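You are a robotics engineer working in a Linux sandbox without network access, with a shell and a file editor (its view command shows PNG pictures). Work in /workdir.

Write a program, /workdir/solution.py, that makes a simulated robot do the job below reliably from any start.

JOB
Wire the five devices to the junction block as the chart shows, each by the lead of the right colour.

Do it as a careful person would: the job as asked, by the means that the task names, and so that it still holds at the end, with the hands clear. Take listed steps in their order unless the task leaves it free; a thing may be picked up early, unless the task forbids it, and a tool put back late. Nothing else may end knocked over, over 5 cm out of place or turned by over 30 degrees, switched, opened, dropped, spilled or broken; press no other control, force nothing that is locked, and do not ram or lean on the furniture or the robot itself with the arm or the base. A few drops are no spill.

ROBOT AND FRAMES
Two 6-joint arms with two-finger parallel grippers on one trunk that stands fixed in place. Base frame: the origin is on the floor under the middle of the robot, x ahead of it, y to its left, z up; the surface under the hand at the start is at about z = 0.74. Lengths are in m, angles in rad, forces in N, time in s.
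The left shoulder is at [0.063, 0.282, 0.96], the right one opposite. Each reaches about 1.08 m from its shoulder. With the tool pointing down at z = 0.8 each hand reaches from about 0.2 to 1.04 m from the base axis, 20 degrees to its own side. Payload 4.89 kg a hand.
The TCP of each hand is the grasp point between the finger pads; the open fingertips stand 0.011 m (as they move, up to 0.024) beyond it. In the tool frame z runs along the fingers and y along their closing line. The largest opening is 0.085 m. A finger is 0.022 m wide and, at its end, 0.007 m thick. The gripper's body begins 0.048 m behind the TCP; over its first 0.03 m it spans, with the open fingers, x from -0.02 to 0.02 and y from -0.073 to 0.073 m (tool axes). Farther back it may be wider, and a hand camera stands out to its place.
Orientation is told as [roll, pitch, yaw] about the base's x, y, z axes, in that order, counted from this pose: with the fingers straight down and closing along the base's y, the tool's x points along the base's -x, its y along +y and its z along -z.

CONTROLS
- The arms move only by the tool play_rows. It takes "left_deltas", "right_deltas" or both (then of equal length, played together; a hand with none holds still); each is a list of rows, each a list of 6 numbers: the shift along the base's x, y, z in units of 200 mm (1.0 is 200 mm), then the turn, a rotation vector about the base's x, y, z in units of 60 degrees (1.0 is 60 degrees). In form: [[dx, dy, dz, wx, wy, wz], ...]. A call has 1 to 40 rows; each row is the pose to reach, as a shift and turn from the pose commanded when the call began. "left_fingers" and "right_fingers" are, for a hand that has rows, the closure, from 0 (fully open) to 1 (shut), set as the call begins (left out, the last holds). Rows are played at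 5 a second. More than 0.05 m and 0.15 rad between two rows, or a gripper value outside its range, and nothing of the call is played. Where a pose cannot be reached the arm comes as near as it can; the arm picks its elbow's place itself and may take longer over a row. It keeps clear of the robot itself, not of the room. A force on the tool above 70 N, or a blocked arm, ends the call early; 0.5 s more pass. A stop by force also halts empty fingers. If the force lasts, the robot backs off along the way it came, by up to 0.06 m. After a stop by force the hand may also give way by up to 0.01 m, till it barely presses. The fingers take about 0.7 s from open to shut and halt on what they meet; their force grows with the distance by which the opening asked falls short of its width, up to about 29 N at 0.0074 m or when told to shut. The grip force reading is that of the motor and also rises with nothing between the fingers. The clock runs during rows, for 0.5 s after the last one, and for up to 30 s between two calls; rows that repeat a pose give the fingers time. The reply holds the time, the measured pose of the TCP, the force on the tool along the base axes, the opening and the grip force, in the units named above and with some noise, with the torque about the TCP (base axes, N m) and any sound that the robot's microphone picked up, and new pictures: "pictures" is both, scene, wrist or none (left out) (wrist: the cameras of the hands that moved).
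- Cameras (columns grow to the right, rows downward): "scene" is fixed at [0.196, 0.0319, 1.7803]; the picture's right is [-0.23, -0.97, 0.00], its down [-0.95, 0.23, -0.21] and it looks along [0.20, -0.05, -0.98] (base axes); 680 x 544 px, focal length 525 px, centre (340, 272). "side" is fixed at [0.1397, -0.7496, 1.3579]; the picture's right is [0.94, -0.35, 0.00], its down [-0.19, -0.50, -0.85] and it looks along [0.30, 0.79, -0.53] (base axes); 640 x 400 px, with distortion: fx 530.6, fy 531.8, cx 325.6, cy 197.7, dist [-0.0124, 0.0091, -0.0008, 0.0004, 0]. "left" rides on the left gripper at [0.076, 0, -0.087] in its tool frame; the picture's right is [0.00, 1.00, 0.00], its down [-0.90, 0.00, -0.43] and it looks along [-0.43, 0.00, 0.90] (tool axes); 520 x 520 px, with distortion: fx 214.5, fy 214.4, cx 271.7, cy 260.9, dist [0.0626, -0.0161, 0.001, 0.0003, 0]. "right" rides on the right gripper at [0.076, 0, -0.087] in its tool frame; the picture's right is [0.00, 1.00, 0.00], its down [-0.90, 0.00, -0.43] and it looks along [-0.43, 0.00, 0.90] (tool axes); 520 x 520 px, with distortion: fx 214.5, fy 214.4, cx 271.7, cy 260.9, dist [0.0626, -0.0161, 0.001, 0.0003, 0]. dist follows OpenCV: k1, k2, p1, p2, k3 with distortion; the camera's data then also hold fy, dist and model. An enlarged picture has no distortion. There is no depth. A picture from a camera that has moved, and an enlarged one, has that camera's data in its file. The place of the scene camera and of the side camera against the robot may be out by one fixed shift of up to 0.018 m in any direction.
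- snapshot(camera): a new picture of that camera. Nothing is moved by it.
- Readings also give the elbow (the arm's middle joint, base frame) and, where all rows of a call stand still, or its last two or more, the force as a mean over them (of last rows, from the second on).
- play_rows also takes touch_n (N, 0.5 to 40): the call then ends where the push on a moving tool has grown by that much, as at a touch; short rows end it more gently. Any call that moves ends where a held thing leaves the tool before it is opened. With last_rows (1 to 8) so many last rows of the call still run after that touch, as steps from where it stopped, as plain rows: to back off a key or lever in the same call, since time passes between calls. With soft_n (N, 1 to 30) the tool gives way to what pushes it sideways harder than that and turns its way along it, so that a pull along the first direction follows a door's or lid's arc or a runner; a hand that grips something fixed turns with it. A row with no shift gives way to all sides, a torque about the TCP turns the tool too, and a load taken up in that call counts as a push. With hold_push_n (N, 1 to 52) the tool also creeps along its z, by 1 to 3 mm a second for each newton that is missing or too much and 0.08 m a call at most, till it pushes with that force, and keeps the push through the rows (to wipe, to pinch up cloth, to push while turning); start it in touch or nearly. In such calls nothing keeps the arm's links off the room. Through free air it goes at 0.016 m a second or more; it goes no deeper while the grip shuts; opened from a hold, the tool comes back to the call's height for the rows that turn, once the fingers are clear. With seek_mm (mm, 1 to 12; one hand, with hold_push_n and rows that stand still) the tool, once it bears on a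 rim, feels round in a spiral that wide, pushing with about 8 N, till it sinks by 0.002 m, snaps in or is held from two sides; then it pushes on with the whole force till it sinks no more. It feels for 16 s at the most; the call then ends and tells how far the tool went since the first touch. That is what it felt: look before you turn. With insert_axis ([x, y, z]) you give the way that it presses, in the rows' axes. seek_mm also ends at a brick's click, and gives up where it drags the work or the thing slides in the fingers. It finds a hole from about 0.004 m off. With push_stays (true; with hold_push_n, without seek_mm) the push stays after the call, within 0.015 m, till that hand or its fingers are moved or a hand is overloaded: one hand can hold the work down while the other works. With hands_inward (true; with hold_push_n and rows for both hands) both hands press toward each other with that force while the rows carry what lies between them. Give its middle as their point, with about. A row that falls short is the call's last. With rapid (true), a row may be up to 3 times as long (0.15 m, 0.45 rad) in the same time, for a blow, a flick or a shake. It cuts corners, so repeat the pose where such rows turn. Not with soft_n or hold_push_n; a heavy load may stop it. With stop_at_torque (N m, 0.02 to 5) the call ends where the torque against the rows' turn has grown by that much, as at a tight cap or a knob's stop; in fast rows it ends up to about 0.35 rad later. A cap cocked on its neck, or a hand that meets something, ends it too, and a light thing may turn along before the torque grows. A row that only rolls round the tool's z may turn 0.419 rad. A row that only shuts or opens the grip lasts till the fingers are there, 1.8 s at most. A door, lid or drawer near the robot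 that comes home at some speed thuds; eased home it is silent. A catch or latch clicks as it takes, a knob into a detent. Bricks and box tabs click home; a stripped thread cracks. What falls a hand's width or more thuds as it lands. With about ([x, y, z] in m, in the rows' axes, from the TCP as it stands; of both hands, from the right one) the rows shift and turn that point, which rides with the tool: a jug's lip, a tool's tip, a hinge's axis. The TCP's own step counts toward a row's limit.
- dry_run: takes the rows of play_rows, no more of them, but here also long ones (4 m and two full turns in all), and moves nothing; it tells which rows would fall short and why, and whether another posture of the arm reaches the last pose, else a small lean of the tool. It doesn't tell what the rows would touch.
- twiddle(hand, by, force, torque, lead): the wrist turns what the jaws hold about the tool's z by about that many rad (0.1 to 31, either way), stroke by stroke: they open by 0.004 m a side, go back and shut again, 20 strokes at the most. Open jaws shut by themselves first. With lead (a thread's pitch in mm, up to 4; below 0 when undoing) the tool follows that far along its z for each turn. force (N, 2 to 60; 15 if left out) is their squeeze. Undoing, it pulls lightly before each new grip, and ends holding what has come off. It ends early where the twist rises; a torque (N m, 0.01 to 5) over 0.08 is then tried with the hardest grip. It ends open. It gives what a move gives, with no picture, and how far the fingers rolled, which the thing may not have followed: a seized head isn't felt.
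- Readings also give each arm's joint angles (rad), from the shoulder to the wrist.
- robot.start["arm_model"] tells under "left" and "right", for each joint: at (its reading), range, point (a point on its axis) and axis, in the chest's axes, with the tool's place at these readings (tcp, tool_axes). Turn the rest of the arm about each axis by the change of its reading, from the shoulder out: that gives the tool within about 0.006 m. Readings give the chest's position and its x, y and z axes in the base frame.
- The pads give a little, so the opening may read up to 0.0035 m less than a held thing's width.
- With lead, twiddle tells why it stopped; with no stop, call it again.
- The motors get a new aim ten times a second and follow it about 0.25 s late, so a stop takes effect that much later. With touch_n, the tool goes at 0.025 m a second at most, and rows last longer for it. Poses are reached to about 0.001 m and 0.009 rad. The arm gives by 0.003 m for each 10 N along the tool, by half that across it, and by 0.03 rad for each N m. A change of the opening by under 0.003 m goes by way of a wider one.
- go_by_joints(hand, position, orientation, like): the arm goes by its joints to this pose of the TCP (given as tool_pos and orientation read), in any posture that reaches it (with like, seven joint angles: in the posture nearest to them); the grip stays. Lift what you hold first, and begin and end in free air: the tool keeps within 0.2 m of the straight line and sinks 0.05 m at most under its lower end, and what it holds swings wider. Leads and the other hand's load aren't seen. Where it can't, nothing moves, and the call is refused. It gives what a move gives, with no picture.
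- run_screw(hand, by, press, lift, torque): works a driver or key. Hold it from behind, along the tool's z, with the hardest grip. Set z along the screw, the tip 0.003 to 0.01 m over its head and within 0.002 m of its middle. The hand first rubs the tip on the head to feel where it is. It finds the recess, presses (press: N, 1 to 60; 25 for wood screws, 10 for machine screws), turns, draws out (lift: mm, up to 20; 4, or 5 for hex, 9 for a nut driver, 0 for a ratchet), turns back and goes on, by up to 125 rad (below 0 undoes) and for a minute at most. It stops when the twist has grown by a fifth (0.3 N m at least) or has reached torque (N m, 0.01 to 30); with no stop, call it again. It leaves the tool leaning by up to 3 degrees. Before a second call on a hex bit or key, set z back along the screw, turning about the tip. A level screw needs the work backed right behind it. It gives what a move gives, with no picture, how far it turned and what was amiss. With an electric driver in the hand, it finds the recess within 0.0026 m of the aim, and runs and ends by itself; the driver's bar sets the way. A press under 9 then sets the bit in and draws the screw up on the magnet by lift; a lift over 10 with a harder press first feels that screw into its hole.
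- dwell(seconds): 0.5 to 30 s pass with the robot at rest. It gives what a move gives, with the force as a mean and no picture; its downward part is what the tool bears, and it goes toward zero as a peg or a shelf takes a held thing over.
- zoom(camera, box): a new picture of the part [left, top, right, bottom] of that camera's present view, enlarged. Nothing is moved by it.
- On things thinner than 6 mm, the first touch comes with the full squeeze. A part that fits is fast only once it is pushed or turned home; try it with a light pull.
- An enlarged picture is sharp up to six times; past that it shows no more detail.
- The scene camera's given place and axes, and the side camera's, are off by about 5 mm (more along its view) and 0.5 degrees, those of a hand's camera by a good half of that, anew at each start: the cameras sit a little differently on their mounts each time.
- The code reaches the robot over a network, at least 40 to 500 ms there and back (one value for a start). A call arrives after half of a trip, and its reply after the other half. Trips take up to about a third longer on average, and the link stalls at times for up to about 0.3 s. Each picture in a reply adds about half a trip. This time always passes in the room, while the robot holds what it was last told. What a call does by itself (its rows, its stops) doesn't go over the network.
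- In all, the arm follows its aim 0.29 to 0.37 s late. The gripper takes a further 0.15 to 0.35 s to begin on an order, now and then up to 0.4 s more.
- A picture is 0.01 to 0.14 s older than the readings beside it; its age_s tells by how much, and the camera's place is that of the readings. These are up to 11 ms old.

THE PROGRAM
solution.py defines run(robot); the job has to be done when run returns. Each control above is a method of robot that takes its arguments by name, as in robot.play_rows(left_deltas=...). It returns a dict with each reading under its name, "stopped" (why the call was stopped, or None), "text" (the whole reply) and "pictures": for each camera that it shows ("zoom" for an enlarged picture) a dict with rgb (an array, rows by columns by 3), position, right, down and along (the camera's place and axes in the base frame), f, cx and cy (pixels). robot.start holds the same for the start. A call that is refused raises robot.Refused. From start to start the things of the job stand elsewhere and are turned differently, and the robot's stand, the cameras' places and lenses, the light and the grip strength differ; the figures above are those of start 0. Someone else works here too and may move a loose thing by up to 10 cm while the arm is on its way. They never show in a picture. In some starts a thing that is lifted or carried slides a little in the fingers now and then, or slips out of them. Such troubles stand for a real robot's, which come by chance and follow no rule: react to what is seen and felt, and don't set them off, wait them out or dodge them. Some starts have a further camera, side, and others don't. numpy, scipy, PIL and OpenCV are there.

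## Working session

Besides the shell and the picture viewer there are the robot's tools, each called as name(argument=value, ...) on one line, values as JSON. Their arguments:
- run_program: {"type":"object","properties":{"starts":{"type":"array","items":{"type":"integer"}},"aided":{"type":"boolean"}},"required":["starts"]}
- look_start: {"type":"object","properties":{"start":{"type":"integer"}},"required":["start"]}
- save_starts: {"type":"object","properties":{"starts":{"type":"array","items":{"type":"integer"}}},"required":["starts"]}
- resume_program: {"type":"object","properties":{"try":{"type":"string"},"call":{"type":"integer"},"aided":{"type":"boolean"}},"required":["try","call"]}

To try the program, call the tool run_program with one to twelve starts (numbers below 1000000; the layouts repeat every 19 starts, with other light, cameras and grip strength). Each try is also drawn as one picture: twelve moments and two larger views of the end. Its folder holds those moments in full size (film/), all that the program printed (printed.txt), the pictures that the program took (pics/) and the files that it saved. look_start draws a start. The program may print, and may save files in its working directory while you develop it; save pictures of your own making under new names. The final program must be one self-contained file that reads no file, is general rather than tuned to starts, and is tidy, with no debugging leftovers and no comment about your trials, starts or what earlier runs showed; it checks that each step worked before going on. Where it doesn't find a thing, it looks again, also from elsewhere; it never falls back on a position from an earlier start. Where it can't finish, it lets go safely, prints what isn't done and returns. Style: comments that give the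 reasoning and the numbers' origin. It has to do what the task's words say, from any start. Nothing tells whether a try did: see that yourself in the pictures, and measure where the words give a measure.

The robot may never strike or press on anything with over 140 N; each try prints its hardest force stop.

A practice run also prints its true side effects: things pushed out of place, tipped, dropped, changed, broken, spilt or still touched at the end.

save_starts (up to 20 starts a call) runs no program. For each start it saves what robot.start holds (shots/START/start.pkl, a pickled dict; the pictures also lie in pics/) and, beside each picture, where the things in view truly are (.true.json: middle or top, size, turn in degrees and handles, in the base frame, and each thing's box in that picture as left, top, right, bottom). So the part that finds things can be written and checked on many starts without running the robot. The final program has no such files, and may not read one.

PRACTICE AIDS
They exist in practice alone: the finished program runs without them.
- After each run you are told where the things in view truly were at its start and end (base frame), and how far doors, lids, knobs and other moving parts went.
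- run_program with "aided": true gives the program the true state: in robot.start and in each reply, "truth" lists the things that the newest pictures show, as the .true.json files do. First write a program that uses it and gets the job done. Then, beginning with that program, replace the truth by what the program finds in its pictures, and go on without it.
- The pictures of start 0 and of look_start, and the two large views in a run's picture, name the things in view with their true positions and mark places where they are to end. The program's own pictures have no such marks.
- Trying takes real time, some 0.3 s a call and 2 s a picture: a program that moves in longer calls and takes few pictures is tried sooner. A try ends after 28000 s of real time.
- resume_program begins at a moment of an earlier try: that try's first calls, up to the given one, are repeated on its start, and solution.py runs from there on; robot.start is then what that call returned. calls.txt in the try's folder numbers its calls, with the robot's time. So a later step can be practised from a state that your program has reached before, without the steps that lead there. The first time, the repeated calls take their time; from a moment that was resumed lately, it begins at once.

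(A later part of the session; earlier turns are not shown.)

```bash
cd /workdir/dev; ls; cat build.sh; wc -l src/*; cat src/10_head.py src/20_row.py
```

```text
base.py
build.sh
debug.py
geo.py
hand.pkl
mkexp.py
mont.py
rl.py
scenes.py
sheet.py
sol.py
src
src_v1
t_ba.py
t_ba2.py
t_col.py
t_end.py
t_end2.py
t_half.py
t_half2.py
t_hand.py
t_hand2.py
t_hand3.py
t_hand4.py
t_hand5.py
t_lab.py
t_plan.py
t_row.py
t_tab.py
t_tr.py
x.py
#!/bin/bash
# build.sh [debug]: joins the parts into solution.py
cd /workdir/dev; cat src/*.py > sol.py
if [ "$1" = debug ]; then cat sol.py debug.py > ../solution.py; elif [ "$1" = final ]; then cp sol.py ../solution.py; fi
   92 src/10_head.py
  179 src/20_row.py
  217 src/30_table.py
   71 src/35_close.py
  145 src/40_arm.py
  152 src/45_grips.py
  328 src/50_job.py
 1184 total
"""Wire five devices to a junction block, each by the lead that the chart names."""
import cv2
import numpy as np
from scipy import ndimage
from scipy.optimize import least_squares, minimize
from scipy.spatial.transform import Rotation

HANDS = ("left", "right")
UP = np.array([0.0, 0.0, 1.0])
TABLE_Z = 0.74          # the task's figure; refined from the sockets' height

# A plug along its axis, from the middle of its coloured barrel (measured in enlarged pictures).
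BOOT_END, BARREL_END, COLLAR_END, PIN_END = -0.021, 0.011, 0.019, 0.029
BARREL_R, CABLE_R, CABLE_LENGTH = 0.007, 0.00225, 0.5

# The sockets, measured the same way: a hole in a flat silver ring on an upright face.
SOCKET_HEIGHT = 0.04
HOLE_R, RING_INNER_R, RING_OUTER_R = 0.003, 0.0098, 0.0126
PORTS, PORT_PITCH = 8, 0.033


def unit(v):
    return np.asarray(v, float) / np.linalg.norm(v)


def heading(yaw):
    return np.array([np.cos(yaw), np.sin(yaw), 0.0])


def wrap(angle):
    return (angle + np.pi) % (2 * np.pi) - np.pi


def grid(origin, across, down, width, height, res):
    """Points of a plane, one for each pixel of a picture of it."""
    u, v = np.meshgrid(np.arange(width) * res, np.arange(height) * res)
    return origin + u[..., None] * np.asarray(across) + v[..., None] * np.asarray(down)


def peaks(response, spacing, least):
    """Rows and columns of the local maxima above a level, the highest first."""
    top = (response == ndimage.maximum_filter(response, spacing)) & (response > least)
    found = np.argwhere(top)
    return found[np.argsort(-response[top])]


# ------------------------------------------------------------------ pictures

class Picture:
    """An enlarged picture (so without distortion) and its camera.

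    mount holds the camera's errors: shift and turn in its own axes, and share of the focal length.
    """

    def __init__(self, data, mount=np.zeros(7)):
        self.data = data
        self.rgb = np.asarray(data["rgb"], np.float32)
        self.centre = np.array([data["cx"], data["cy"]])
        self.place(mount)

    def place(self, mount):
        axes = np.array([self.data[key] for key in ("right", "down", "along")], float).T
        self.position = np.asarray(self.data["position"]) + axes @ mount[:3]
        self.axes = axes @ Rotation.from_rotvec(mount[3:6]).as_matrix()
        self.f = self.data["f"] * (1 + mount[6])

    def project(self, points):
        seen = (np.asarray(points) - self.position) @ self.axes
        depth = np.maximum(seen[..., 2:], 1e-3)
        return self.f * seen[..., :2] / depth + self.centre

    def holds(self, points, margin=0):
        pixels = self.project(points)
        size = np.array(self.rgb.shape[1::-1]) - 1
        return ((pixels >= margin) & (pixels <= size - margin)).all(-1)

    def sample(self, points, image=None):
        """The picture's values at an array (rows, columns, 3) of points."""
        pixels = self.project(points).astype(np.float32)
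        return cv2.remap(self.rgb if image is None else image, pixels[..., 0], pixels[..., 1],
                         cv2.INTER_LINEAR, borderMode=cv2.BORDER_REPLICATE)

    def onto_level(self, points, z):
        """Where these points appear on the level z."""
        rays = np.asarray(points) - self.position
        return self.position + rays * (z - self.position[2]) / rays[..., 2:]


def gradient(image, sigma):
    smooth = cv2.GaussianBlur(image, (0, 0), sigma)
    return cv2.Sobel(smooth, -1, 1, 0, scale=1 / 8), cv2.Sobel(smooth, -1, 0, 1, scale=1 / 8)


# ------------------------------------------------------------------ the row of sockets

def ring_kernels(res):
    """Weights on the circles of a socket's edges, with the doubled angle of their normals."""
    n = int(np.ceil(0.015 / res))
    v, u = np.mgrid[-n:n + 1, -n:n + 1] * res
    radius, angle = np.hypot(u, v), np.arctan2(v, u)
    blur = max(0.0004, 0.7 * res)
    weight = sum(np.exp(-0.5 * ((radius - r) / blur) ** 2) * share
                 for r, share in ((HOLE_R, 2.0), (RING_INNER_R, 1.0), (RING_OUTER_R, 1.0)))
    weight /= weight.sum()
    return [(weight * f(2 * angle)).astype(np.float32) for f in (np.cos, np.sin)]


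def ring_response(face, res):
    """How well the edges round each pixel of a face's picture run along a socket's circles.

    Only an edge's direction counts, not which side is brighter: the silver ring is lighter than
    the block but darker than the yellow housing. The result is about 1 for a perfect ring.
    """
    gx, gy = gradient(np.log(face + 12), max(0.7, 0.0003 / res))
    along, across = (gx * gx - gy * gy).sum(-1), (2 * gx * gy).sum(-1)
    strength = np.hypot(along, across) + (40 * res) ** 2      # grain stays under 4 % a mm
    cos_kernel, sin_kernel = ring_kernels(res)
    return (cv2.filter2D(along / strength, -1, cos_kernel)
            + cv2.filter2D(across / strength, -1, sin_kernel))


def face_picture(picture, centre, left, half_width, half_height, res):
    """The upright plane through centre, seen from the front; and the point of each pixel."""
    n, m = int(half_width / res), int(half_height / res)
    points = grid(centre + res * (n * left + m * UP), -left, -UP, 2 * n + 1, 2 * m + 1, res)
    return picture.sample(points), points


def measure_ring(picture, guess, left, reach):
    """The middle of the socket within reach of guess, on guess's plane; None if there is none."""
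    res = 0.0002
    face, points = face_picture(picture, guess, left, 0.015 + reach, 0.015 + reach, res)
    if not picture.holds(guess + 0.014 * np.array([left, -left, UP, -UP])).all():
        return None
    edge = int(0.015 / res)
    response = ring_response(face, res)[edge:-edge, edge:-edge]
    v, u = np.unravel_index(response.argmax(), response.shape)
    if response[v, u] < 0.35 or min(u, v) == 0 or max(u, v) == len(response) - 1:
        return None
    top = np.clip(response - 0.85 * response[v, u], 0, None)
    return np.tensordot(top / top.sum(), points[edge:-edge, edge:-edge], 2)


def find_ports(pictures):
    """The block's eight ports, from left to right, in pictures taken from one place; or None.

    Upright planes are swept over the table at the sockets' height. Eight rings at even steps are
    the block, and their known pitch then gives their distance from the camera.
    """
    res, left = 0.001, np.array([0.0, 1.0, 0.0])
    depths = np.arange(0.42, 0.85, 0.003)
    response = np.zeros((len(depths), 1001), np.float32)
    places = np.zeros(response.shape + (3,))
    for row, x in enumerate(depths):
        for picture in pictures:
            centre = np.array([x, 0.0, TABLE_Z + SOCKET_HEIGHT])
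            face, points = face_picture(picture, centre, left, 0.5005, 0.0165, res)
            places[row] = points[16]
            rings = ring_response(face, res)[16] * picture.holds(points[16], 12)
            response[row] = np.maximum(response[row], rings)
    found = peaks(response, (5, 9), 0.2)[:40]
    spots, scores = places[tuple(found.T)], response[tuple(found.T)]
    best, ports = 0.0, None
    for first in spots:
        for last in spots:
            pitch = np.linalg.norm(last - first) / (PORTS - 1)
            if first[1] < last[1] or abs(pitch / PORT_PITCH - 1) > 0.15:
                continue
            row = np.linspace(first, last, PORTS)
            off = np.linalg.norm(row[:, None] - spots, axis=2)
            score = scores[off.argmin(1)].sum()
            if (off.min(1) < 0.004).all() and score > best:
                eye = pictures[0].position
                best, ports = score, eye + (row - eye) * PORT_PITCH / pitch
    return ports


def find_device_sockets(pictures, ports):
    """The five best rings in line with the ports and beside the block, from left to right."""
    res, left = 0.0005, unit(ports[0] - ports[-1])
    best = 0
    for picture in pictures:
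        face, points = face_picture(picture, ports.mean(0), left, 0.55, 0.022, res)
        middle = len(face) // 2
        points = points[middle]
        rings = ring_response(face, res)[middle - 8:middle + 9].max(0)
        best = np.maximum(best, rings * picture.holds(points, 12))
    best[np.abs((points - ports.mean(0)) @ left) < (PORTS + 1) / 2 * PORT_PITCH] = 0
    found = peaks(best, int(0.08 / res), 0.25)[:5, 0]
    return points[np.sort(found)]


def fit_sockets(sightings, guesses):
    """The sockets' places and each hand camera's mounting error, fitted to all sightings.

    A sighting is (hand, picture, socket's number, pixel). Seen from several sides, a socket fixes
    both its own place and the camera's, which is off by some 3 mm, 0.3 degrees and 1 % in scale.
    """
    spread = np.tile([0.003] * 3 + [0.005] * 3 + [0.01], 2)

    def split(values):
        return dict(zip(HANDS, values[:14].reshape(2, 7))), values[14:].reshape(-1, 3)

    def misses(values):
        mounts, sockets = split(values)
        for hand, picture in {(hand, picture) for hand, picture, _, _ in sightings}:
            picture.place(mounts[hand])
        return np.array([(picture.project(sockets[k]) - pixel) / picture.f
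                         * np.linalg.norm(sockets[k] - picture.position)
                         for _, picture, k, pixel in sightings])

    def residuals(values):
        sockets = split(values)[1]
        off = sockets - sockets.mean(0)
        along = unit((off[0] - off[-1]) * [1, 1, 0])
        off_line = off - np.outer(off @ along, along)
        return np.concatenate([misses(values).ravel() / 0.00015, values[:14] / spread,
                               off_line.ravel() / 0.0003, (sockets - guesses).ravel() / 0.05])

    fit = least_squares(residuals, np.concatenate([np.zeros(14), np.ravel(guesses)]),
                        loss="soft_l1", x_scale=0.001)
    return *split(fit.x), np.median(np.linalg.norm(misses(fit.x), axis=1))


class Row:
    """The sockets from left to right, and the room that the block and the devices take."""

    def __init__(self, sockets, first_port):
        self.sockets = sockets
        self.ports = list(range(first_port, first_port + PORTS))
        self.devices = [k for k in range(len(sockets)) if k not in self.ports]
        self.centre = sockets[self.ports].mean(0)
        self.left = unit((sockets[0] - sockets[-1]) * [1, 1, 0])
        self.inward = np.cross(self.left, UP)
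        self.yaw = np.arctan2(self.inward[1], self.inward[0])
        self.table = self.centre[2] - SOCKET_HEIGHT
        self.edge = -np.inf                             # the depth of the table's near edge, once seen
        self.filled = {}                                # socket's number: colour of its plug

    def local(self, points):
        """Depth behind the sockets' face, distance to the left of the block's middle, height."""
        axes = np.array([self.inward, self.left, UP]).T
        return (np.asarray(points) - self.centre + SOCKET_HEIGHT * UP) @ axes

    def point(self, depth, left, height):
        return self.centre + depth * self.inward + left * self.left + (height - SOCKET_HEIGHT) * UP

    def holding(self, colour):
        return [k for k, own in self.filled.items() if own == colour]

    def seat(self, k):
        """Where the middle of a plug's barrel is when it is home in socket k."""
        return self.sockets[k] - COLLAR_END * self.inward

    def clearance(self, points, but=None):
        """The least distance of the points from the row, the chart and the plugs that are in.

        Sizes are from pictures; every device counts as wide and as tall as the beacon.
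        """
        along = self.local(self.sockets)[:, 1]
        boxes = [((0, -0.137, 0), (0.08, 0.137, 0.073)),
                 ((0.08, -0.6, 0), (0.5, 0.6, 0.165)), ((0.14, -0.6, 0), (0.5, 0.6, 0.27))]
        boxes += [((0, along[k] - 0.034, 0), (0.08, along[k] + 0.034, 0.165)) for k in self.devices]
        boxes += [((-0.055, along[k] - 0.007, 0.03), (0, along[k] + 0.007, 0.047))
                  for k in self.filled if k != but]
        low, high = np.array(boxes, float).transpose(1, 0, 2)
        points = self.local(points).reshape(-1, 1, 3)
        points = points[points[:, 0, 0] > -0.1]
        outside = np.maximum(np.maximum(low - points, points - high), 0)
        return np.linalg.norm(outside, axis=2).min(initial=0.045)
```

```bash
cd /workdir/dev; cat src/30_table.py
```

```text
# ------------------------------------------------------------------ the leads on the table

# Each lead's tint against the table: log of red/green and of blue/green, less the table's own.
# Taking the table off removes the light's strength and the camera's colour cast.
TINTS = {"yellow": (0.04, -1.2), "blue": (-0.55, 0.7), "red": (0.9, 0.04),
         "green": (-0.84, -0.29), "white": (-0.13, 0.15)}


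def ramp(values, low, high):
    return np.clip((values - low) / (high - low), 0, 1)


def tint(logs):
    return logs[..., [0, 2]] - logs[..., 1:2]


def colour_shares(logs):
    """For each lead, how far (0 to 1) each pixel has its colour; logs are taken against the table."""
    shares = {}
    for colour, own in TINTS.items():
        size = np.hypot(*own)
        along = tint(logs) @ unit(own)
        aside = np.abs(tint(logs) @ unit([own[1], -own[0]]))
        if colour == "white":       # 0.8 lighter than the table, but with hardly a tint
            share = (ramp(logs[..., 1], 0.2, 0.5) * ramp(along, 0.02, 0.1)
                     * ramp(np.hypot(along - size, aside), 0.3, 0.2))
        else:
            share = ramp(along / size, 0.3, 0.55) * ramp(aside / np.maximum(along, 0.1), 0.7, 0.4)
        shares[colour] = share.astype(np.float32)
    return shares


def disc(radius):
    size = 2 * int(round(radius)) + 1
    return cv2.getStructuringElement(cv2.MORPH_ELLIPSE, (size, size))


def patch(along, aside, radius):
    """Points (along, aside, up) on the upper side of a cylinder."""
    return np.array([(s, t, np.sqrt(max(radius ** 2 - t * t, 0))) for s in along for t in aside])


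class Plug:
    def __init__(self, colour, centre, yaw, score=0.0):
        self.colour, self.centre, self.yaw, self.score = colour, centre, wrap(yaw), score
        self.axis = heading(yaw)
        self.side = np.cross(UP, self.axis)

    def points(self, local):
        return self.centre + np.asarray(local) @ np.array([self.axis, self.side, UP])

    def local(self, points):
        return (np.asarray(points) - self.centre) @ np.array([self.axis, self.side, UP]).T


class TableView:
    """A plan of a part of the table, from pictures taken at one place, and the plugs on it."""

    # What a plug looks like: (mask, points, weight). The boot and the cable tell rear from front.
    LOOK = (("own", patch(np.linspace(-0.009, 0.009, 7), np.linspace(-0.0055, 0.0055, 5), BARREL_R), 1.0),
            ("own", patch(np.linspace(-0.008, 0.008, 5), (-0.0095, 0.0095), 0), -0.3),
            ("own", patch((0.0135, 0.016), (-0.005, -0.003, 0.003, 0.005), BARREL_R), -0.2),
            ("dark", patch((-0.019, -0.017, -0.015), (-0.0015, 0, 0.0015), 0.0035), 0.4),
            ("own", patch((-0.029, -0.026, -0.0235), (0,), 0), 0.2))

    def __init__(self, pictures, row, low, high, res):
        self.pictures, self.row, self.res = pictures, row, res
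        self.origin = np.array([low[0], low[1], row.table + 0.004])
        width, height = ((np.asarray(high) - low)[:2] / res).astype(int)
        points = grid(self.origin, (1, 0, 0), (0, 1, 0), width, height, res)
        self.rgb = np.zeros((height, width, 3), np.float32)
        self.seen = np.zeros((height, width), bool)
        for picture in pictures:
            held = picture.holds(points, 1)
            self.rgb[held] = picture.sample(points)[held]
            self.seen |= held
        self.depth = row.local(points)[..., 0]
        self.seen &= (self.depth < 0) & (self.depth > row.edge)
        logs = np.log(self.rgb + 8) - np.log(self.bare_table() + 8)
        logs[~self.seen] = 0
        self.shares = colour_shares(logs)
        self.dark = (ramp(-logs.max(-1), 0.2, 0.55) * ramp(tint(logs) @ unit(TINTS["white"]), -0.05, 0.05)
                     ).astype(np.float32)
        for k, colour in row.filled.items():            # only the loose plugs are sought
            for mask in (self.shares[colour], self.dark):
                self.paint(mask, Plug(colour, row.seat(k), row.yaw), 0.002, 0.0)
        self.plugs = [plug for colour in TINTS for plug in self.find_plugs(colour)]

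    def bare_table(self):
        """The table without the leads: a median over 5 cm, which follows the arms' shadows."""
        filled = self.rgb.astype(np.uint8)
        filled[~self.seen] = np.median(filled[self.seen], 0) if self.seen.any() else 0
        small = cv2.resize(filled, None, fx=self.res / 0.002, fy=self.res / 0.002,
                           interpolation=cv2.INTER_AREA)
        return cv2.resize(cv2.medianBlur(small, 25), filled.shape[1::-1]).astype(np.float32)

    def near_edge(self):
        """The depth of the table's near edge: the sharpest change of tint along the whole row."""
        depths = np.arange(-0.44, -0.15, 0.003)
        strips = [self.seen & (np.abs(self.depth - depth) < 0.0015) for depth in depths]
        depths, tints = zip(*[(depth, np.median(tint(np.log(self.rgb[strip] + 8)), 0))
                              for depth, strip in zip(depths, strips) if strip.sum() > 300])
        change = np.linalg.norm(np.subtract(tints[2:], tints[:-2]), axis=1)
        return depths[change.argmax() + 2] if change.max() > 0.1 else depths[0]

    def pixels(self, points):
        return (self.pictures[0].onto_level(points, self.origin[2]) - self.origin)[..., :2] / self.res

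    def at(self, mask, points):
        pixels = np.moveaxis(self.pixels(points), -1, 0)
        return ndimage.map_coordinates(mask, pixels[::-1], np.float32, order=1)

    def paint(self, mask, plug, swell, value):
        """Set a mask to this value where the plug, thicker by swell, appears."""
        rings = ((BOOT_END, 0.003), (-BARREL_END, BARREL_R), (COLLAR_END, BARREL_R), (PIN_END, 0.0025))
        outline = [(s, (r + swell) * np.cos(turn), (r + swell) * np.sin(turn))
                   for s, r in rings for turn in np.arange(12) * np.pi / 6]
        corners = np.round(self.pixels(plug.points(outline))).astype(np.int32)
        cv2.fillConvexPoly(mask, cv2.convexHull(corners), value)

    def likeness(self, colour, centres, yaws):
        """How well a plug fits at each of these places; 1.6 at the most."""
        cos, sin = np.cos(yaws)[:, None], np.sin(yaws)[:, None]
        total = 0
        for mask, local, weight in self.LOOK:
            s, t, up = local.T
            points = centres[:, None] + np.stack([s * cos - t * sin, s * sin + t * cos, up + 0 * cos], -1)
            total += weight * self.at(self.dark if mask == "dark" else self.shares[colour], points).mean(1)
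        return total

    def find_plugs(self, colour):
        """The plugs of this colour that lie on the table, two at the most."""
        kernel = disc(0.0055 / self.res).astype(np.float32)
        thick = cv2.filter2D(self.shares[colour], -1, kernel / kernel.sum())
        fits = []
        for v, u in peaks(cv2.GaussianBlur(thick, (0, 0), 0.001 / self.res), int(0.007 / self.res), 0.55)[:12]:
            spot = self.origin + self.res * np.array([u, v, 0])
            spot = self.pictures[0].onto_level(spot, self.row.table + 0.011) - 0.004 * UP
            best = np.array([0.0, 0.0, 0.0])
            for reach, step, turn, turn_step in ((0.008, 0.002, np.pi, 0.17), (0.002, 0.0005, 0.2, 0.04)):
                shifts, turns = np.arange(-reach, 1.01 * reach, step), np.arange(-turn, turn, turn_step)
                tries = best + np.stack(np.meshgrid(shifts, shifts, turns), -1).reshape(-1, 3)
                scores = self.likeness(colour, spot + tries * [1, 1, 0], tries[:, 2])
                best = tries[scores > scores.max() - 0.01]
                best = best[np.abs(wrap(best[:, 2] - best[0, 2])) < 0.5].mean(0)
            fits.append(Plug(colour, spot + best * [1, 1, 0], best[2], scores.max()))
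        plugs = []
        for plug in sorted(fits, key=lambda fit: -fit.score):
            if plug.score > 0.95 and all(np.linalg.norm(plug.centre - other.centre) > 0.012 for other in plugs):
                plugs.append(plug)
        return plugs[:2 - len(self.row.holding(colour))]

    def plugs_of(self, colour):
        return [plug for plug in self.plugs if plug.colour == colour]

    def trace(self, colour, start, yaw):
        """The course of a cable from start on: points 5 mm apart, and the heading at each.

        Many courses are followed at once, and bends cost, so the best runs straight over crossings.
        """
        mask = cv2.GaussianBlur(self.shares[colour], (0, 0), 0.001 / self.res)
        turns = np.linspace(-0.36, 0.36, 9)
        courses, scores = np.array([[[start[0], start[1], self.row.table + CABLE_R, yaw]]]), np.zeros(1)
        best, best_score = courses[0], 0.0
        for _ in range(int(CABLE_LENGTH / 0.005)):
            ends = np.repeat(courses[:, -1], len(turns), 0)
            bends = np.tile(turns, len(courses))
            ends[:, 3] += bends
            ends[:, :2] += 0.005 * np.c_[np.cos(ends[:, 3]), np.sin(ends[:, 3])]
            scores = np.repeat(scores, len(turns)) + self.at(mask, ends[:, :3]) - 0.3 - 2 * bends ** 2
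            order = np.argsort(-scores)
            distinct = np.unique(np.round(ends[order] / [0.002, 0.002, 1, 0.15]), axis=0, return_index=True)[1]
            kept = order[np.sort(distinct)[:200]]
            courses = np.concatenate([courses[kept // len(turns)], ends[kept, None]], 1)
            scores = scores[kept]
            if scores[0] > best_score:
                best, best_score = courses[0], scores[0]
            elif scores[0] < best_score - 3:            # nothing for 5 cm
                break
        return best[:, :3], best[:, 3]

    def on_cable(self, colour, point, yaw):
        """The nearest point of a cable that runs about this way, and its heading; or None."""
        mask = cv2.GaussianBlur(self.shares[colour], (0, 0), 0.0015 / self.res)
        side, along = np.cross(UP, heading(yaw)), np.linspace(-0.012, 0.012, 9)[:, None]
        fits = [(self.at(mask, point + off * side + along * heading(yaw + turn)).mean() - 8 * abs(off), off, turn)
                for off in np.arange(-0.025, 0.025, 0.001) for turn in np.arange(-0.5, 0.51, 0.1)]
        score, off, turn = max(fits)
        return (point + off * side, yaw + turn) if score > 0.35 else None

    def others(self, colour):
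        return np.max([share for own, share in self.shares.items() if own != colour], 0)

    def clutter(self, colour, plug=None, course=()):
        """A mask of the cables (1) and plugs (2), without this plug and this stretch of its cable."""
        own = self.shares[colour].copy()
        for other in self.plugs_of(colour):
            self.paint(own, other, 0.0 if other is not plug else 0.001, 2.0 * (other is not plug))
        if len(course):
            cv2.polylines(own, [np.round(self.pixels(course)).astype(np.int32)], False, 0.0, int(0.008 / self.res))
        mask = np.maximum(own, self.others(colour))
        for other in self.plugs:
            if other.colour != colour:
                self.paint(mask, other, 0.0, 2.0)
        return mask

    def covered(self, colour, points):
        """For points on top of a lead, whether another one lies across it there."""
        return (self.at(self.others(colour), points) > 0.6) & (self.at(self.shares[colour], points) < 0.4)

    def spots(self, clutter):
        """Places to lay a plug, well away from the row and the edge, and a cost for each."""
        depth, along = np.meshgrid(np.arange(self.row.edge + 0.09, -0.1, 0.015), np.arange(-0.4, 0.41, 0.015))
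        spots = self.row.point(depth.reshape(-1, 1), along.reshape(-1, 1), CABLE_R)
        crowd = cv2.GaussianBlur(np.where(self.seen, clutter, 0.1), (0, 0), 0.016 / self.res)
        return spots, 2.5 * self.at(crowd, spots) + 0.5 * np.abs(depth.ravel() + 0.17)
```

```bash
cd /workdir/dev; cat src/35_close.py src/40_arm.py
```

```text
# ------------------------------------------------------------------ a plug from close behind

def plug_edges():
    """Short pieces of the edges that a plug shows from behind and above, in its own axes."""
    def spot(s, radius, angle):
        return s, radius * np.sin(angle), radius * np.cos(angle)

    arcs = ((BOOT_END, CABLE_R, 1.2, 12), (-BARREL_END, 0.0044, 1.7, 14),
            (BARREL_END, BARREL_R, 1.1, 12), (COLLAR_END, 0.00725, 1.0, 7))
    pieces = [(spot(s, radius, angle), spot(s, radius, angle + 0.01))
              for s, radius, reach, count in arcs for angle in np.linspace(-reach, reach, count)]
    pieces += [[spot(BOOT_END + 0.01 * share, 0.0028 + 0.0016 * share, angle) for share in (t, t + 0.01)]
               for angle in (-1.8, 1.8) for t in np.linspace(0.1, 0.8, 6)]     # the boot's sides
    return np.array(pieces)


def fit_plug(picture, plug, ways, ranges, stiffness=0.0):
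    """Move a plug till its edges lie on the picture's; as with the rings, their direction counts.

    Each of the ways is a shift (along, aside, up) and a pitch (pin up), to be tried over its range;
    stiffness holds it back. The result is the best such move and its score, 1 at the most.
    """
    res = np.linalg.norm(plug.centre - picture.position) / picture.f
    s, t, up = np.moveaxis(plug_edges(), -1, 0)

    def edge_field(blur):
        gx, gy = gradient(np.log(picture.rgb + 12), max(0.7, blur / res))
        doubled = ((gx + 1j * gy) ** 2).sum(-1)
        return doubled / (np.abs(doubled) + (0.08 * res / blur) ** 2)

    def scores(field, amounts):
        moves = amounts @ ways
        cos, sin = np.cos(moves[:, 3, None, None]), np.sin(moves[:, 3, None, None])
        local = np.stack([s * cos - up * sin, t + 0 * cos, s * sin + up * cos], -1)
        pixels = picture.project(plug.points(local + moves[:, None, None, :3]))
        runs = (pixels[:, :, 1] - pixels[:, :, 0]) @ [1, 1j]
        seen = ndimage.map_coordinates(field, np.moveaxis(pixels[:, :, 0], -1, 0)[::-1], order=1)
        return -(seen * np.conj(runs) / runs).real.mean(1) - (stiffness * amounts ** 2).sum(1)

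    tries = np.stack(np.meshgrid(*ranges, indexing="ij"), -1)
    rough = scores(edge_field(0.0004), tries.reshape(-1, len(ways))).reshape(tries.shape[:-1])
    field, step = edge_field(0.0002), np.array([values[1] - values[0] for values in ranges])
    fits = [minimize(lambda x: -scores(field, x[None] * step)[0], first, method="Nelder-Mead",
                     options={"initial_simplex": first + 0.7 * np.eye(len(ways) + 1, len(ways)), "xatol": 0.03})
            for first in tries[tuple(peaks(rough, 3, -1)[:4].T)] / step]
    best = min(fits, key=lambda fit: fit.fun)
    return best.x * step @ ways, -best.fun


def held_plug(picture, centre, yaw):
    """The plug between the pads, expected at centre: its true middle, its pitch, and the score.

    The pitch shows in how short the plug looks. Its distance from the camera shows only in its
    width, so that is kept near to what was expected.
    """
    plug = Plug(None, centre, yaw)
    ray = unit(plug.local(picture.position) * [1, 0, 1])
    ways = np.array([[ray[2], 0, -ray[0], 0], [0, 1, 0, 0], [*ray, 0], [0, 0, 0, 1]])
    ranges = (np.arange(-0.009, 0.009, 0.0004), np.arange(-0.002, 0.0021, 0.0005), (-0.002, 0.002),
              np.arange(-0.5, 0.4, 0.03))
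    move, score = fit_plug(picture, plug, ways, ranges, np.array([0, 0, 3000, 0.2]))
    return plug.points(move[:3]), move[3], score


def seated_plug(picture, seat, yaw):
    """How far the plug in a socket stands out from its seat; None if there is no plug."""
    ranges = np.arange(-0.009, 0.003, 0.0004), np.arange(-0.003, 0.003, 0.0004)
    move, score = fit_plug(picture, Plug(None, seat, yaw), np.eye(4)[:2], ranges)
    note("      seated", move[:2], round(score, 2))
    return -move[0] if score > 0.35 else None

# ------------------------------------------------------------------ the arms

CAMERA = np.array([0.076, 0.0, -0.087])         # in the tool's axes, as the task gives them
CAMERA_AXES = np.array([[0.0, 1.0, 0.0], [-0.903, 0.0, -0.43], [-0.43, 0.0, 0.903]]).T
OPEN = 0.085


class Pose:
    """Where a hand is. With a positive lean it stands back from its fingertips, like a pen."""

    def __init__(self, position, yaw=0.0, lean=0.0, roll=0.0):
        self.position = np.array(position, float)
        self.yaw, self.lean, self.roll = yaw, lean, roll
        self.values = np.append(self.position, (yaw, lean, roll))
        self.turn = Rotation.from_euler("xyz", [roll, -lean, yaw])
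        self.axes = self.turn.as_matrix() * [-1, 1, -1]

    def shifted(self, by):
        return Pose(self.position + by, self.yaw, self.lean, self.roll)

    def raised_to(self, z):
        return self.shifted(max(z - self.position[2], 0) * UP)

    def points(self, local):
        return self.position + np.asarray(local) @ self.axes.T

    def local(self, points):
        return (np.asarray(points) - self.position) @ self.axes


def placed(local, point, yaw, lean):
    """The pose that brings a point given in the tool's axes to this place."""
    return Pose(point - Pose(np.zeros(3), yaw, lean).points(local), yaw, lean)


def viewpoint(target, distance, tilt, yaw, lean):
    """The pose from which the camera sees target at this distance and tilt from the vertical."""
    return placed(CAMERA, target - distance * (np.sin(tilt) * heading(yaw) - np.cos(tilt) * UP), yaw, lean)


def steps(way, step, turn):
    """Poses along a way from its first pose on, no farther apart than step and turn."""
    poses = []
    for start, end in zip(way, way[1:]):
        change = end.values - start.values
        count = max(np.linalg.norm(change[:3]) / step, np.linalg.norm(change[3:]) / turn, 1)
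        poses += [Pose(values[:3], *values[3:])
                  for values in np.linspace(start.values, end.values, int(np.ceil(count)) + 1)[1:]]
    return poses


def hand_outline(opening):
    """Points on the outside of a hand, in the tool's axes; its sizes are measured in pictures."""
    half = opening / 2
    # z, and there the half sizes in x and y: pads, fingers, knuckles, body, wrist
    sections = np.array([(0.024, 0.011, half + 0.007), (0.017, 0.011, half + 0.014),
                         (-0.005, 0.011, half + 0.014), (-0.02, 0.014, half + 0.033),
                         (-0.07, 0.02, max(0.068, half + 0.033)), (-0.105, 0.0375, 0.043),
                         (-0.2, 0.045, 0.045), (-0.26, 0.06, 0.06)])[::-1]
    z = np.union1d(sections[:, 0], np.arange(-0.26, 0.024, 0.015))
    x, y = (np.interp(z, sections[:, 0], sections[:, k]) for k in (1, 2))
    body = [np.c_[a * x, b * y, z] for a in (-1, 1) for b in (-1, -0.5, 0, 0.5, 1)]
    corners = np.array([(a, b, c) for a in (-1, 1) for b in (-1, 1) for c in (-1, 1)])
    camera = [0.081, 0, -0.1] + 0.017 * corners
    front_box = [-0.042, 0, -0.104] + corners * [0.013, 0.018, 0.019]
    return np.vstack(body + [camera, front_box])


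class Arm:
    """One arm with its hand and camera."""

    def __init__(self, robot, hand, sounds):
        self.robot, self.hand, self.sounds = robot, hand, sounds
        self.side = 1 if hand == "left" else -1
        self.lens = robot.start["pictures"][hand]
        self.mount = np.zeros(7)
        self.pose, self.aim = Pose(np.zeros(3)), np.zeros(3)
        self.read(robot.start)

    def call(self, control, **arguments):
        reply = getattr(self.robot, control)(**arguments)
        self.sounds.update(sound for sound in ("snap", "pop") if sound in str(reply.get("heard")))
        return reply

    def read(self, reply):
        roll, pitch, yaw = reply[f"{self.hand}_orientation"]
        yaw = self.pose.yaw + wrap(yaw - self.pose.yaw)     # the wrist can turn beyond a half turn
        self.pose = Pose(reply[f"{self.hand}_tool_pos"], yaw, -pitch, roll)
        self.force = np.array(reply[f"{self.hand}_wrist_force"])
        self.width = reply[f"{self.hand}_grip_width"]
        # Rows count from the aim of the last call. The hand misses that by 0.6 mm at random and
        # gives way under load, so the aim is reckoned up, and drawn to the readings in free air.
        miss = self.pose.position - self.aim
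        if reply["stopped"] or np.linalg.norm(miss) > 0.01:
            self.aim = self.pose.position
        elif np.linalg.norm(self.force) < 2:
            self.aim = self.aim + 0.25 * miss

    def rows(self, poses):
        rows = [np.append((pose.position - self.aim) / 0.2,
                          (pose.turn * self.pose.turn.inv()).as_rotvec() / (np.pi / 3)).tolist()
                for pose in poses]
        return {f"{self.hand}_deltas": rows}

    def reaches(self, way):
        poses = steps([self.pose] + way, 0.3, 0.8)
        return "fall short" not in self.call("dry_run", **self.rows(poses))["text"]

    def move(self, way, opening=None, step=0.04, rest=1, **options):
        """Go through these poses, and stay at the last for rest rows; False if it was stopped."""
        if opening is not None:
            options[f"{self.hand}_fingers"] = 1 - opening / OPEN
        poses = steps([self.pose.shifted(self.aim - self.pose.position)] + way, step, 0.13) + way[-1:] * rest
        for first in range(0, len(poses), 38):
            reply = self.call("play_rows", **self.rows(poses[first:first + 38]), **options)
            self.aim = poses[first:first + 38][-1].position
            self.read(reply)
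            if reply["stopped"]:
                return False
        return True

    def stay(self, rows, **options):
        self.read(self.call("play_rows", **{f"{self.hand}_deltas": [[0.0] * 6] * rows}, **options))

    def grip(self, opening):
        """Set the fingers without moving the hand; six rows give them time to get there."""
        self.stay(6, **{f"{self.hand}_fingers": 1 - opening / OPEN})

    def relax(self):
        """Stop pushing. The arm gives by 0.3 mm for each newton, so its aim lies that far ahead."""
        if np.linalg.norm(self.force) > 3:
            self.aim = self.pose.position - 0.0003 * self.force
            self.move([self.pose])

    def zoom(self, left, top, size):
        left, top = np.clip(np.round([left, top]), 0, len(self.lens["rgb"]) - size).astype(int).tolist()
        reply = self.call("zoom", camera=self.hand, box=[left, top, left + size, top + size])
        return Picture(reply["pictures"]["zoom"], self.mount)

    def look(self, target, size):
        """An enlarged picture of size by size pixels of the camera's view, round a point."""
        x, y, z = (self.pose.local(target) - CAMERA) @ CAMERA_AXES
        off = self.lens["f"] * np.array([x, y]) / z - size / 2
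        return self.zoom(self.lens["cx"] + off[0], self.lens["cy"] + off[1], size)
```

```bash
cd /workdir/dev; cat src/45_grips.py
```

```text
# ------------------------------------------------------------------ where to take hold

HEEL = np.array([0.011, 0.0, 0.024])    # the fingertips' edge that is lowest when the hand leans back
FINGER = 0.007                          # a fingertip's thickness
# With less lean the gripper's body meets the tall devices; with more, the pads hold too little.
LEAN = 0.42
# The middle of a held plug's barrel in the tool's axes: 7 mm ahead of the heel, 6.3 mm above it.
HELD = HEEL + np.array([0.007, 0.0, 0.0063]) @ Pose(np.zeros(3), 0, LEAN).axes


class Grip:
    """A place for the open fingers on the table, on either side of something round.

    Each finger keeps the widest gap that leaves it clear of other leads. crowding tells how much
    of them is still under or between the fingers: 0 is nothing, 1 is all over.
    """

    def __init__(self, view, clutter, point, yaw, lean, radius):
        axis, side = heading(yaw), np.cross(UP, heading(yaw))
        point = np.array([point[0], point[1], view.row.table + CABLE_R])
        gaps, self.crowding = [], 0.0
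        for sign in (1, -1):
            aside = radius + np.arange(0.002, 0.0145, 0.001)
            under = view.at(clutter, point + np.linspace(-0.011, 0.011, 12)[:, None, None] * axis
                            + sign * aside[:, None] * side).mean(0)
            costs = {gap: np.sort(under[aside < radius + gap + FINGER + 0.0015])[-3:].mean()
                     for gap in (0.0055, 0.0035, 0.002)}
            gaps.append(min(costs, key=lambda gap: costs[gap] - 10 * gap))
            self.crowding = max(self.crowding, costs[gaps[-1]])
        self.opening = 2 * radius + sum(gaps)
        heel = point - 0.007 * axis + (gaps[0] - gaps[1]) / 2 * side
        heel[2] = view.row.table + 0.0007
        self.pose = placed(HEEL, heel, yaw, lean)
        self.room = view.row.clearance(self.pose.points(hand_outline(self.opening)))


def plug_grip(view, plug, most_crowding):
    """The grip on a plug's barrel; None if the row or another lead is in the way."""
    grip = Grip(view, view.clutter(plug.colour, plug), plug.centre, plug.yaw, LEAN, BARREL_R)
    covered = view.covered(plug.colour, plug.points(patch(np.arange(-0.018, 0.01, 0.001), (0,), BARREL_R)))
    note(f"   {plug.colour} plug", plug.centre, round(plug.yaw, 2), "score", round(plug.score, 2), "room", round(grip.room, 3), "crowding", round(grip.crowding, 2), "covered", covered.sum())
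    return grip if grip.room > 0.004 and grip.crowding < most_crowding and covered.sum() < 3 else None


def cable_grip(view, clutter, point, yaw, turn):
    """A pinch of a cable that runs along yaw, with the hand turned by turn against it."""
    return Grip(view, clutter, point, wrap(yaw + turn), 0.12, CABLE_R + 0.014 * abs(np.sin(turn)))


class FreeEnd:
    """The end of a lead that has to be laid elsewhere before its plug can be taken.

    points run along its cable from the free plug on, yaws are their headings toward it, and beyond
    is the cable's length up to it. If that plug is not in sight (it may hang over the edge), the
    cable is traced from the other plug.
    """

    def __init__(self, view, colour, plug=None):
        self.view, self.row, self.colour, self.plug = view, view.row, colour, plug
        self.anchors = [self.row.seat(k) + BOOT_END * self.row.inward for k in self.row.holding(colour)]
        if plug:
            self.points, yaws = view.trace(colour, plug.points([BOOT_END, 0, 0]), plug.yaw + np.pi)
            self.yaws = yaws + np.pi
            self.beyond = 0.005 * np.arange(len(yaws))
        else:
            start = view.pictures[0].onto_level(self.anchors[0], self.row.table)
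            points, yaws = view.trace(colour, start, self.row.yaw + np.pi)
            self.points, self.yaws = points[::-1], yaws[::-1]
            self.beyond = np.maximum(CABLE_LENGTH - 0.005 * np.arange(len(yaws))[::-1], 0)
        self.clutter = view.clutter(colour, plug, self.points[:30])
        self.spots, self.spot_costs = view.spots(self.clutter)

    def retreat(self, i):
        """How far the lead must be drawn back to get the end beyond point i from under others."""
        if not self.plug:
            return 0.0
        along = np.arange(BOOT_END, BARREL_END, 0.001)
        points = np.vstack([self.plug.points(patch(along, (0,), BARREL_R)), self.points[:i]])
        from_tip = PIN_END - np.append(along, BOOT_END - self.beyond[:i])
        covered = from_tip[self.view.covered(self.colour, points)]
        return covered.max() + 0.005 if len(covered) and covered.max() < 0.08 else 0.0

    def landings(self, i):
        """Ways to lay the plug down when point i is held: (cost, swing, the point's top, its end).

        The cable is stiff and the table slippery, so what is beyond the pinch keeps its shape.
        """
        row, pinch = self.row, self.points[i]
        plug = self.plug or Plug(self.colour, pinch + (self.beyond[i] - BOOT_END) * heading(self.yaws[i]),
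                                 self.yaws[i])
        length = np.linalg.norm((plug.centre - pinch)[:2])
        costs = self.spot_costs + 0.6 * np.abs(np.linalg.norm(self.spots - plug.centre, axis=1) - 0.06)
        # The lead's other plug follows lengthwise like a trailer, so only a sideways step parts them.
        for other in self.view.plugs_of(self.colour):
            if other is not plug:
                apart = other.local(self.spots)[:, 1] * np.sign(other.local(plug.centre)[1])
                costs = costs + 8 * np.clip(0.045 - apart, 0, 0.05)
        options = []
        for swing in np.arange(-2.0, 2.1, 0.25):
            rotation = Rotation.from_euler("z", swing)
            toward = rotation.apply(plug.centre - pinch) * [1, 1, 0]
            ends = self.spots - toward
            # Lifted by about its length the end hangs free; it is laid out as the hand comes down.
            tops = ends + max(1 - 0.07 / length, 0) * toward + 0.8 * length * UP
            cost = costs + 0.06 * abs(swing) + 0.3 * max(abs(wrap(plug.yaw + swing - row.yaw)) - 1.5, 0)
            for anchor in self.anchors:                 # 6 cm of slack are left toward the socket
                span = np.maximum(np.linalg.norm(ends - anchor, axis=1), np.linalg.norm(tops - anchor, axis=1))
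                cost = cost + 20 * np.maximum(span - (CABLE_LENGTH - self.beyond[i] - 0.06), 0)
            rest = [pinch] if self.anchors else self.points     # a loose lead stays on the table
            depths = row.local(ends)[:, :1] + rotation.apply(np.subtract(rest, pinch)) @ row.inward
            cost = cost + 2 * (np.maximum(row.edge + 0.04 - depths.min(1), 0) + np.maximum(depths.max(1) + 0.06, 0))
            options += [(cost[n], swing, tops[n], ends[n]) for n in np.argsort(cost)[:3]]
        return sorted(options, key=lambda option: option[0])

    def shifts(self):
        """All the ways to pinch the cable and lay the end on a clear spot."""
        for i in range(5, min(len(self.points) - 3, 60), 3):
            if (self.row.local(self.points[i])[0] < self.row.edge + 0.02
                    or self.anchors and self.beyond[i] > CABLE_LENGTH - 0.12):
                continue
            landings = self.landings(i)
            for turn in (0, 0.6, -0.6, np.pi, np.pi + 0.6, np.pi - 0.6):
                shift = Shift(self, i, turn, landings)
                if shift.way:
                    yield shift


class Shift:
    """A pinch of a free end's cable, and the way on which the hand then lays it down."""

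    def __init__(self, end, i, turn, landings):
        self.colour, self.point, self.yaw, self.turn = end.colour, end.points[i], end.yaws[i], turn
        self.grip = grip = cable_grip(end.view, end.clutter, self.point, self.yaw, turn)
        self.way, pose = None, grip.pose
        if grip.room < 0.006:
            return
        back = end.retreat(i)
        # The nearer the pinch is to the plug, the surer the outcome; but it must hold no other lead.
        self.cost = 1.5 * end.beyond[i] + grip.crowding + 0.1 * abs(np.sin(turn)) + 0.02 * abs(pose.yaw) + back
        for cost, swing, top, landing in landings:
            # The pads have turned a cable that they met askew; that turn is taken back.
            yaw = pose.yaw + swing - wrap(2 * turn) / 2
            drawn = pose.shifted(0.004 * UP - back * heading(self.yaw))
            way = [drawn, drawn.shifted(0.016 * UP)]
            way += [placed(pose.local(self.point), point, yaw, pose.lean) for point in (top, landing + 0.006 * UP)]
            if all(end.row.clearance(step.points(hand_outline(0.01))) > 0.005
                   for step in steps([pose] + way, 0.05, 0.3)):
                self.way, self.cost = way, self.cost + cost
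                self.info = (i, round(turn, 1), round(back, 3), round(grip.crowding, 2), round(cost, 2), swing)  # note(
                return
```

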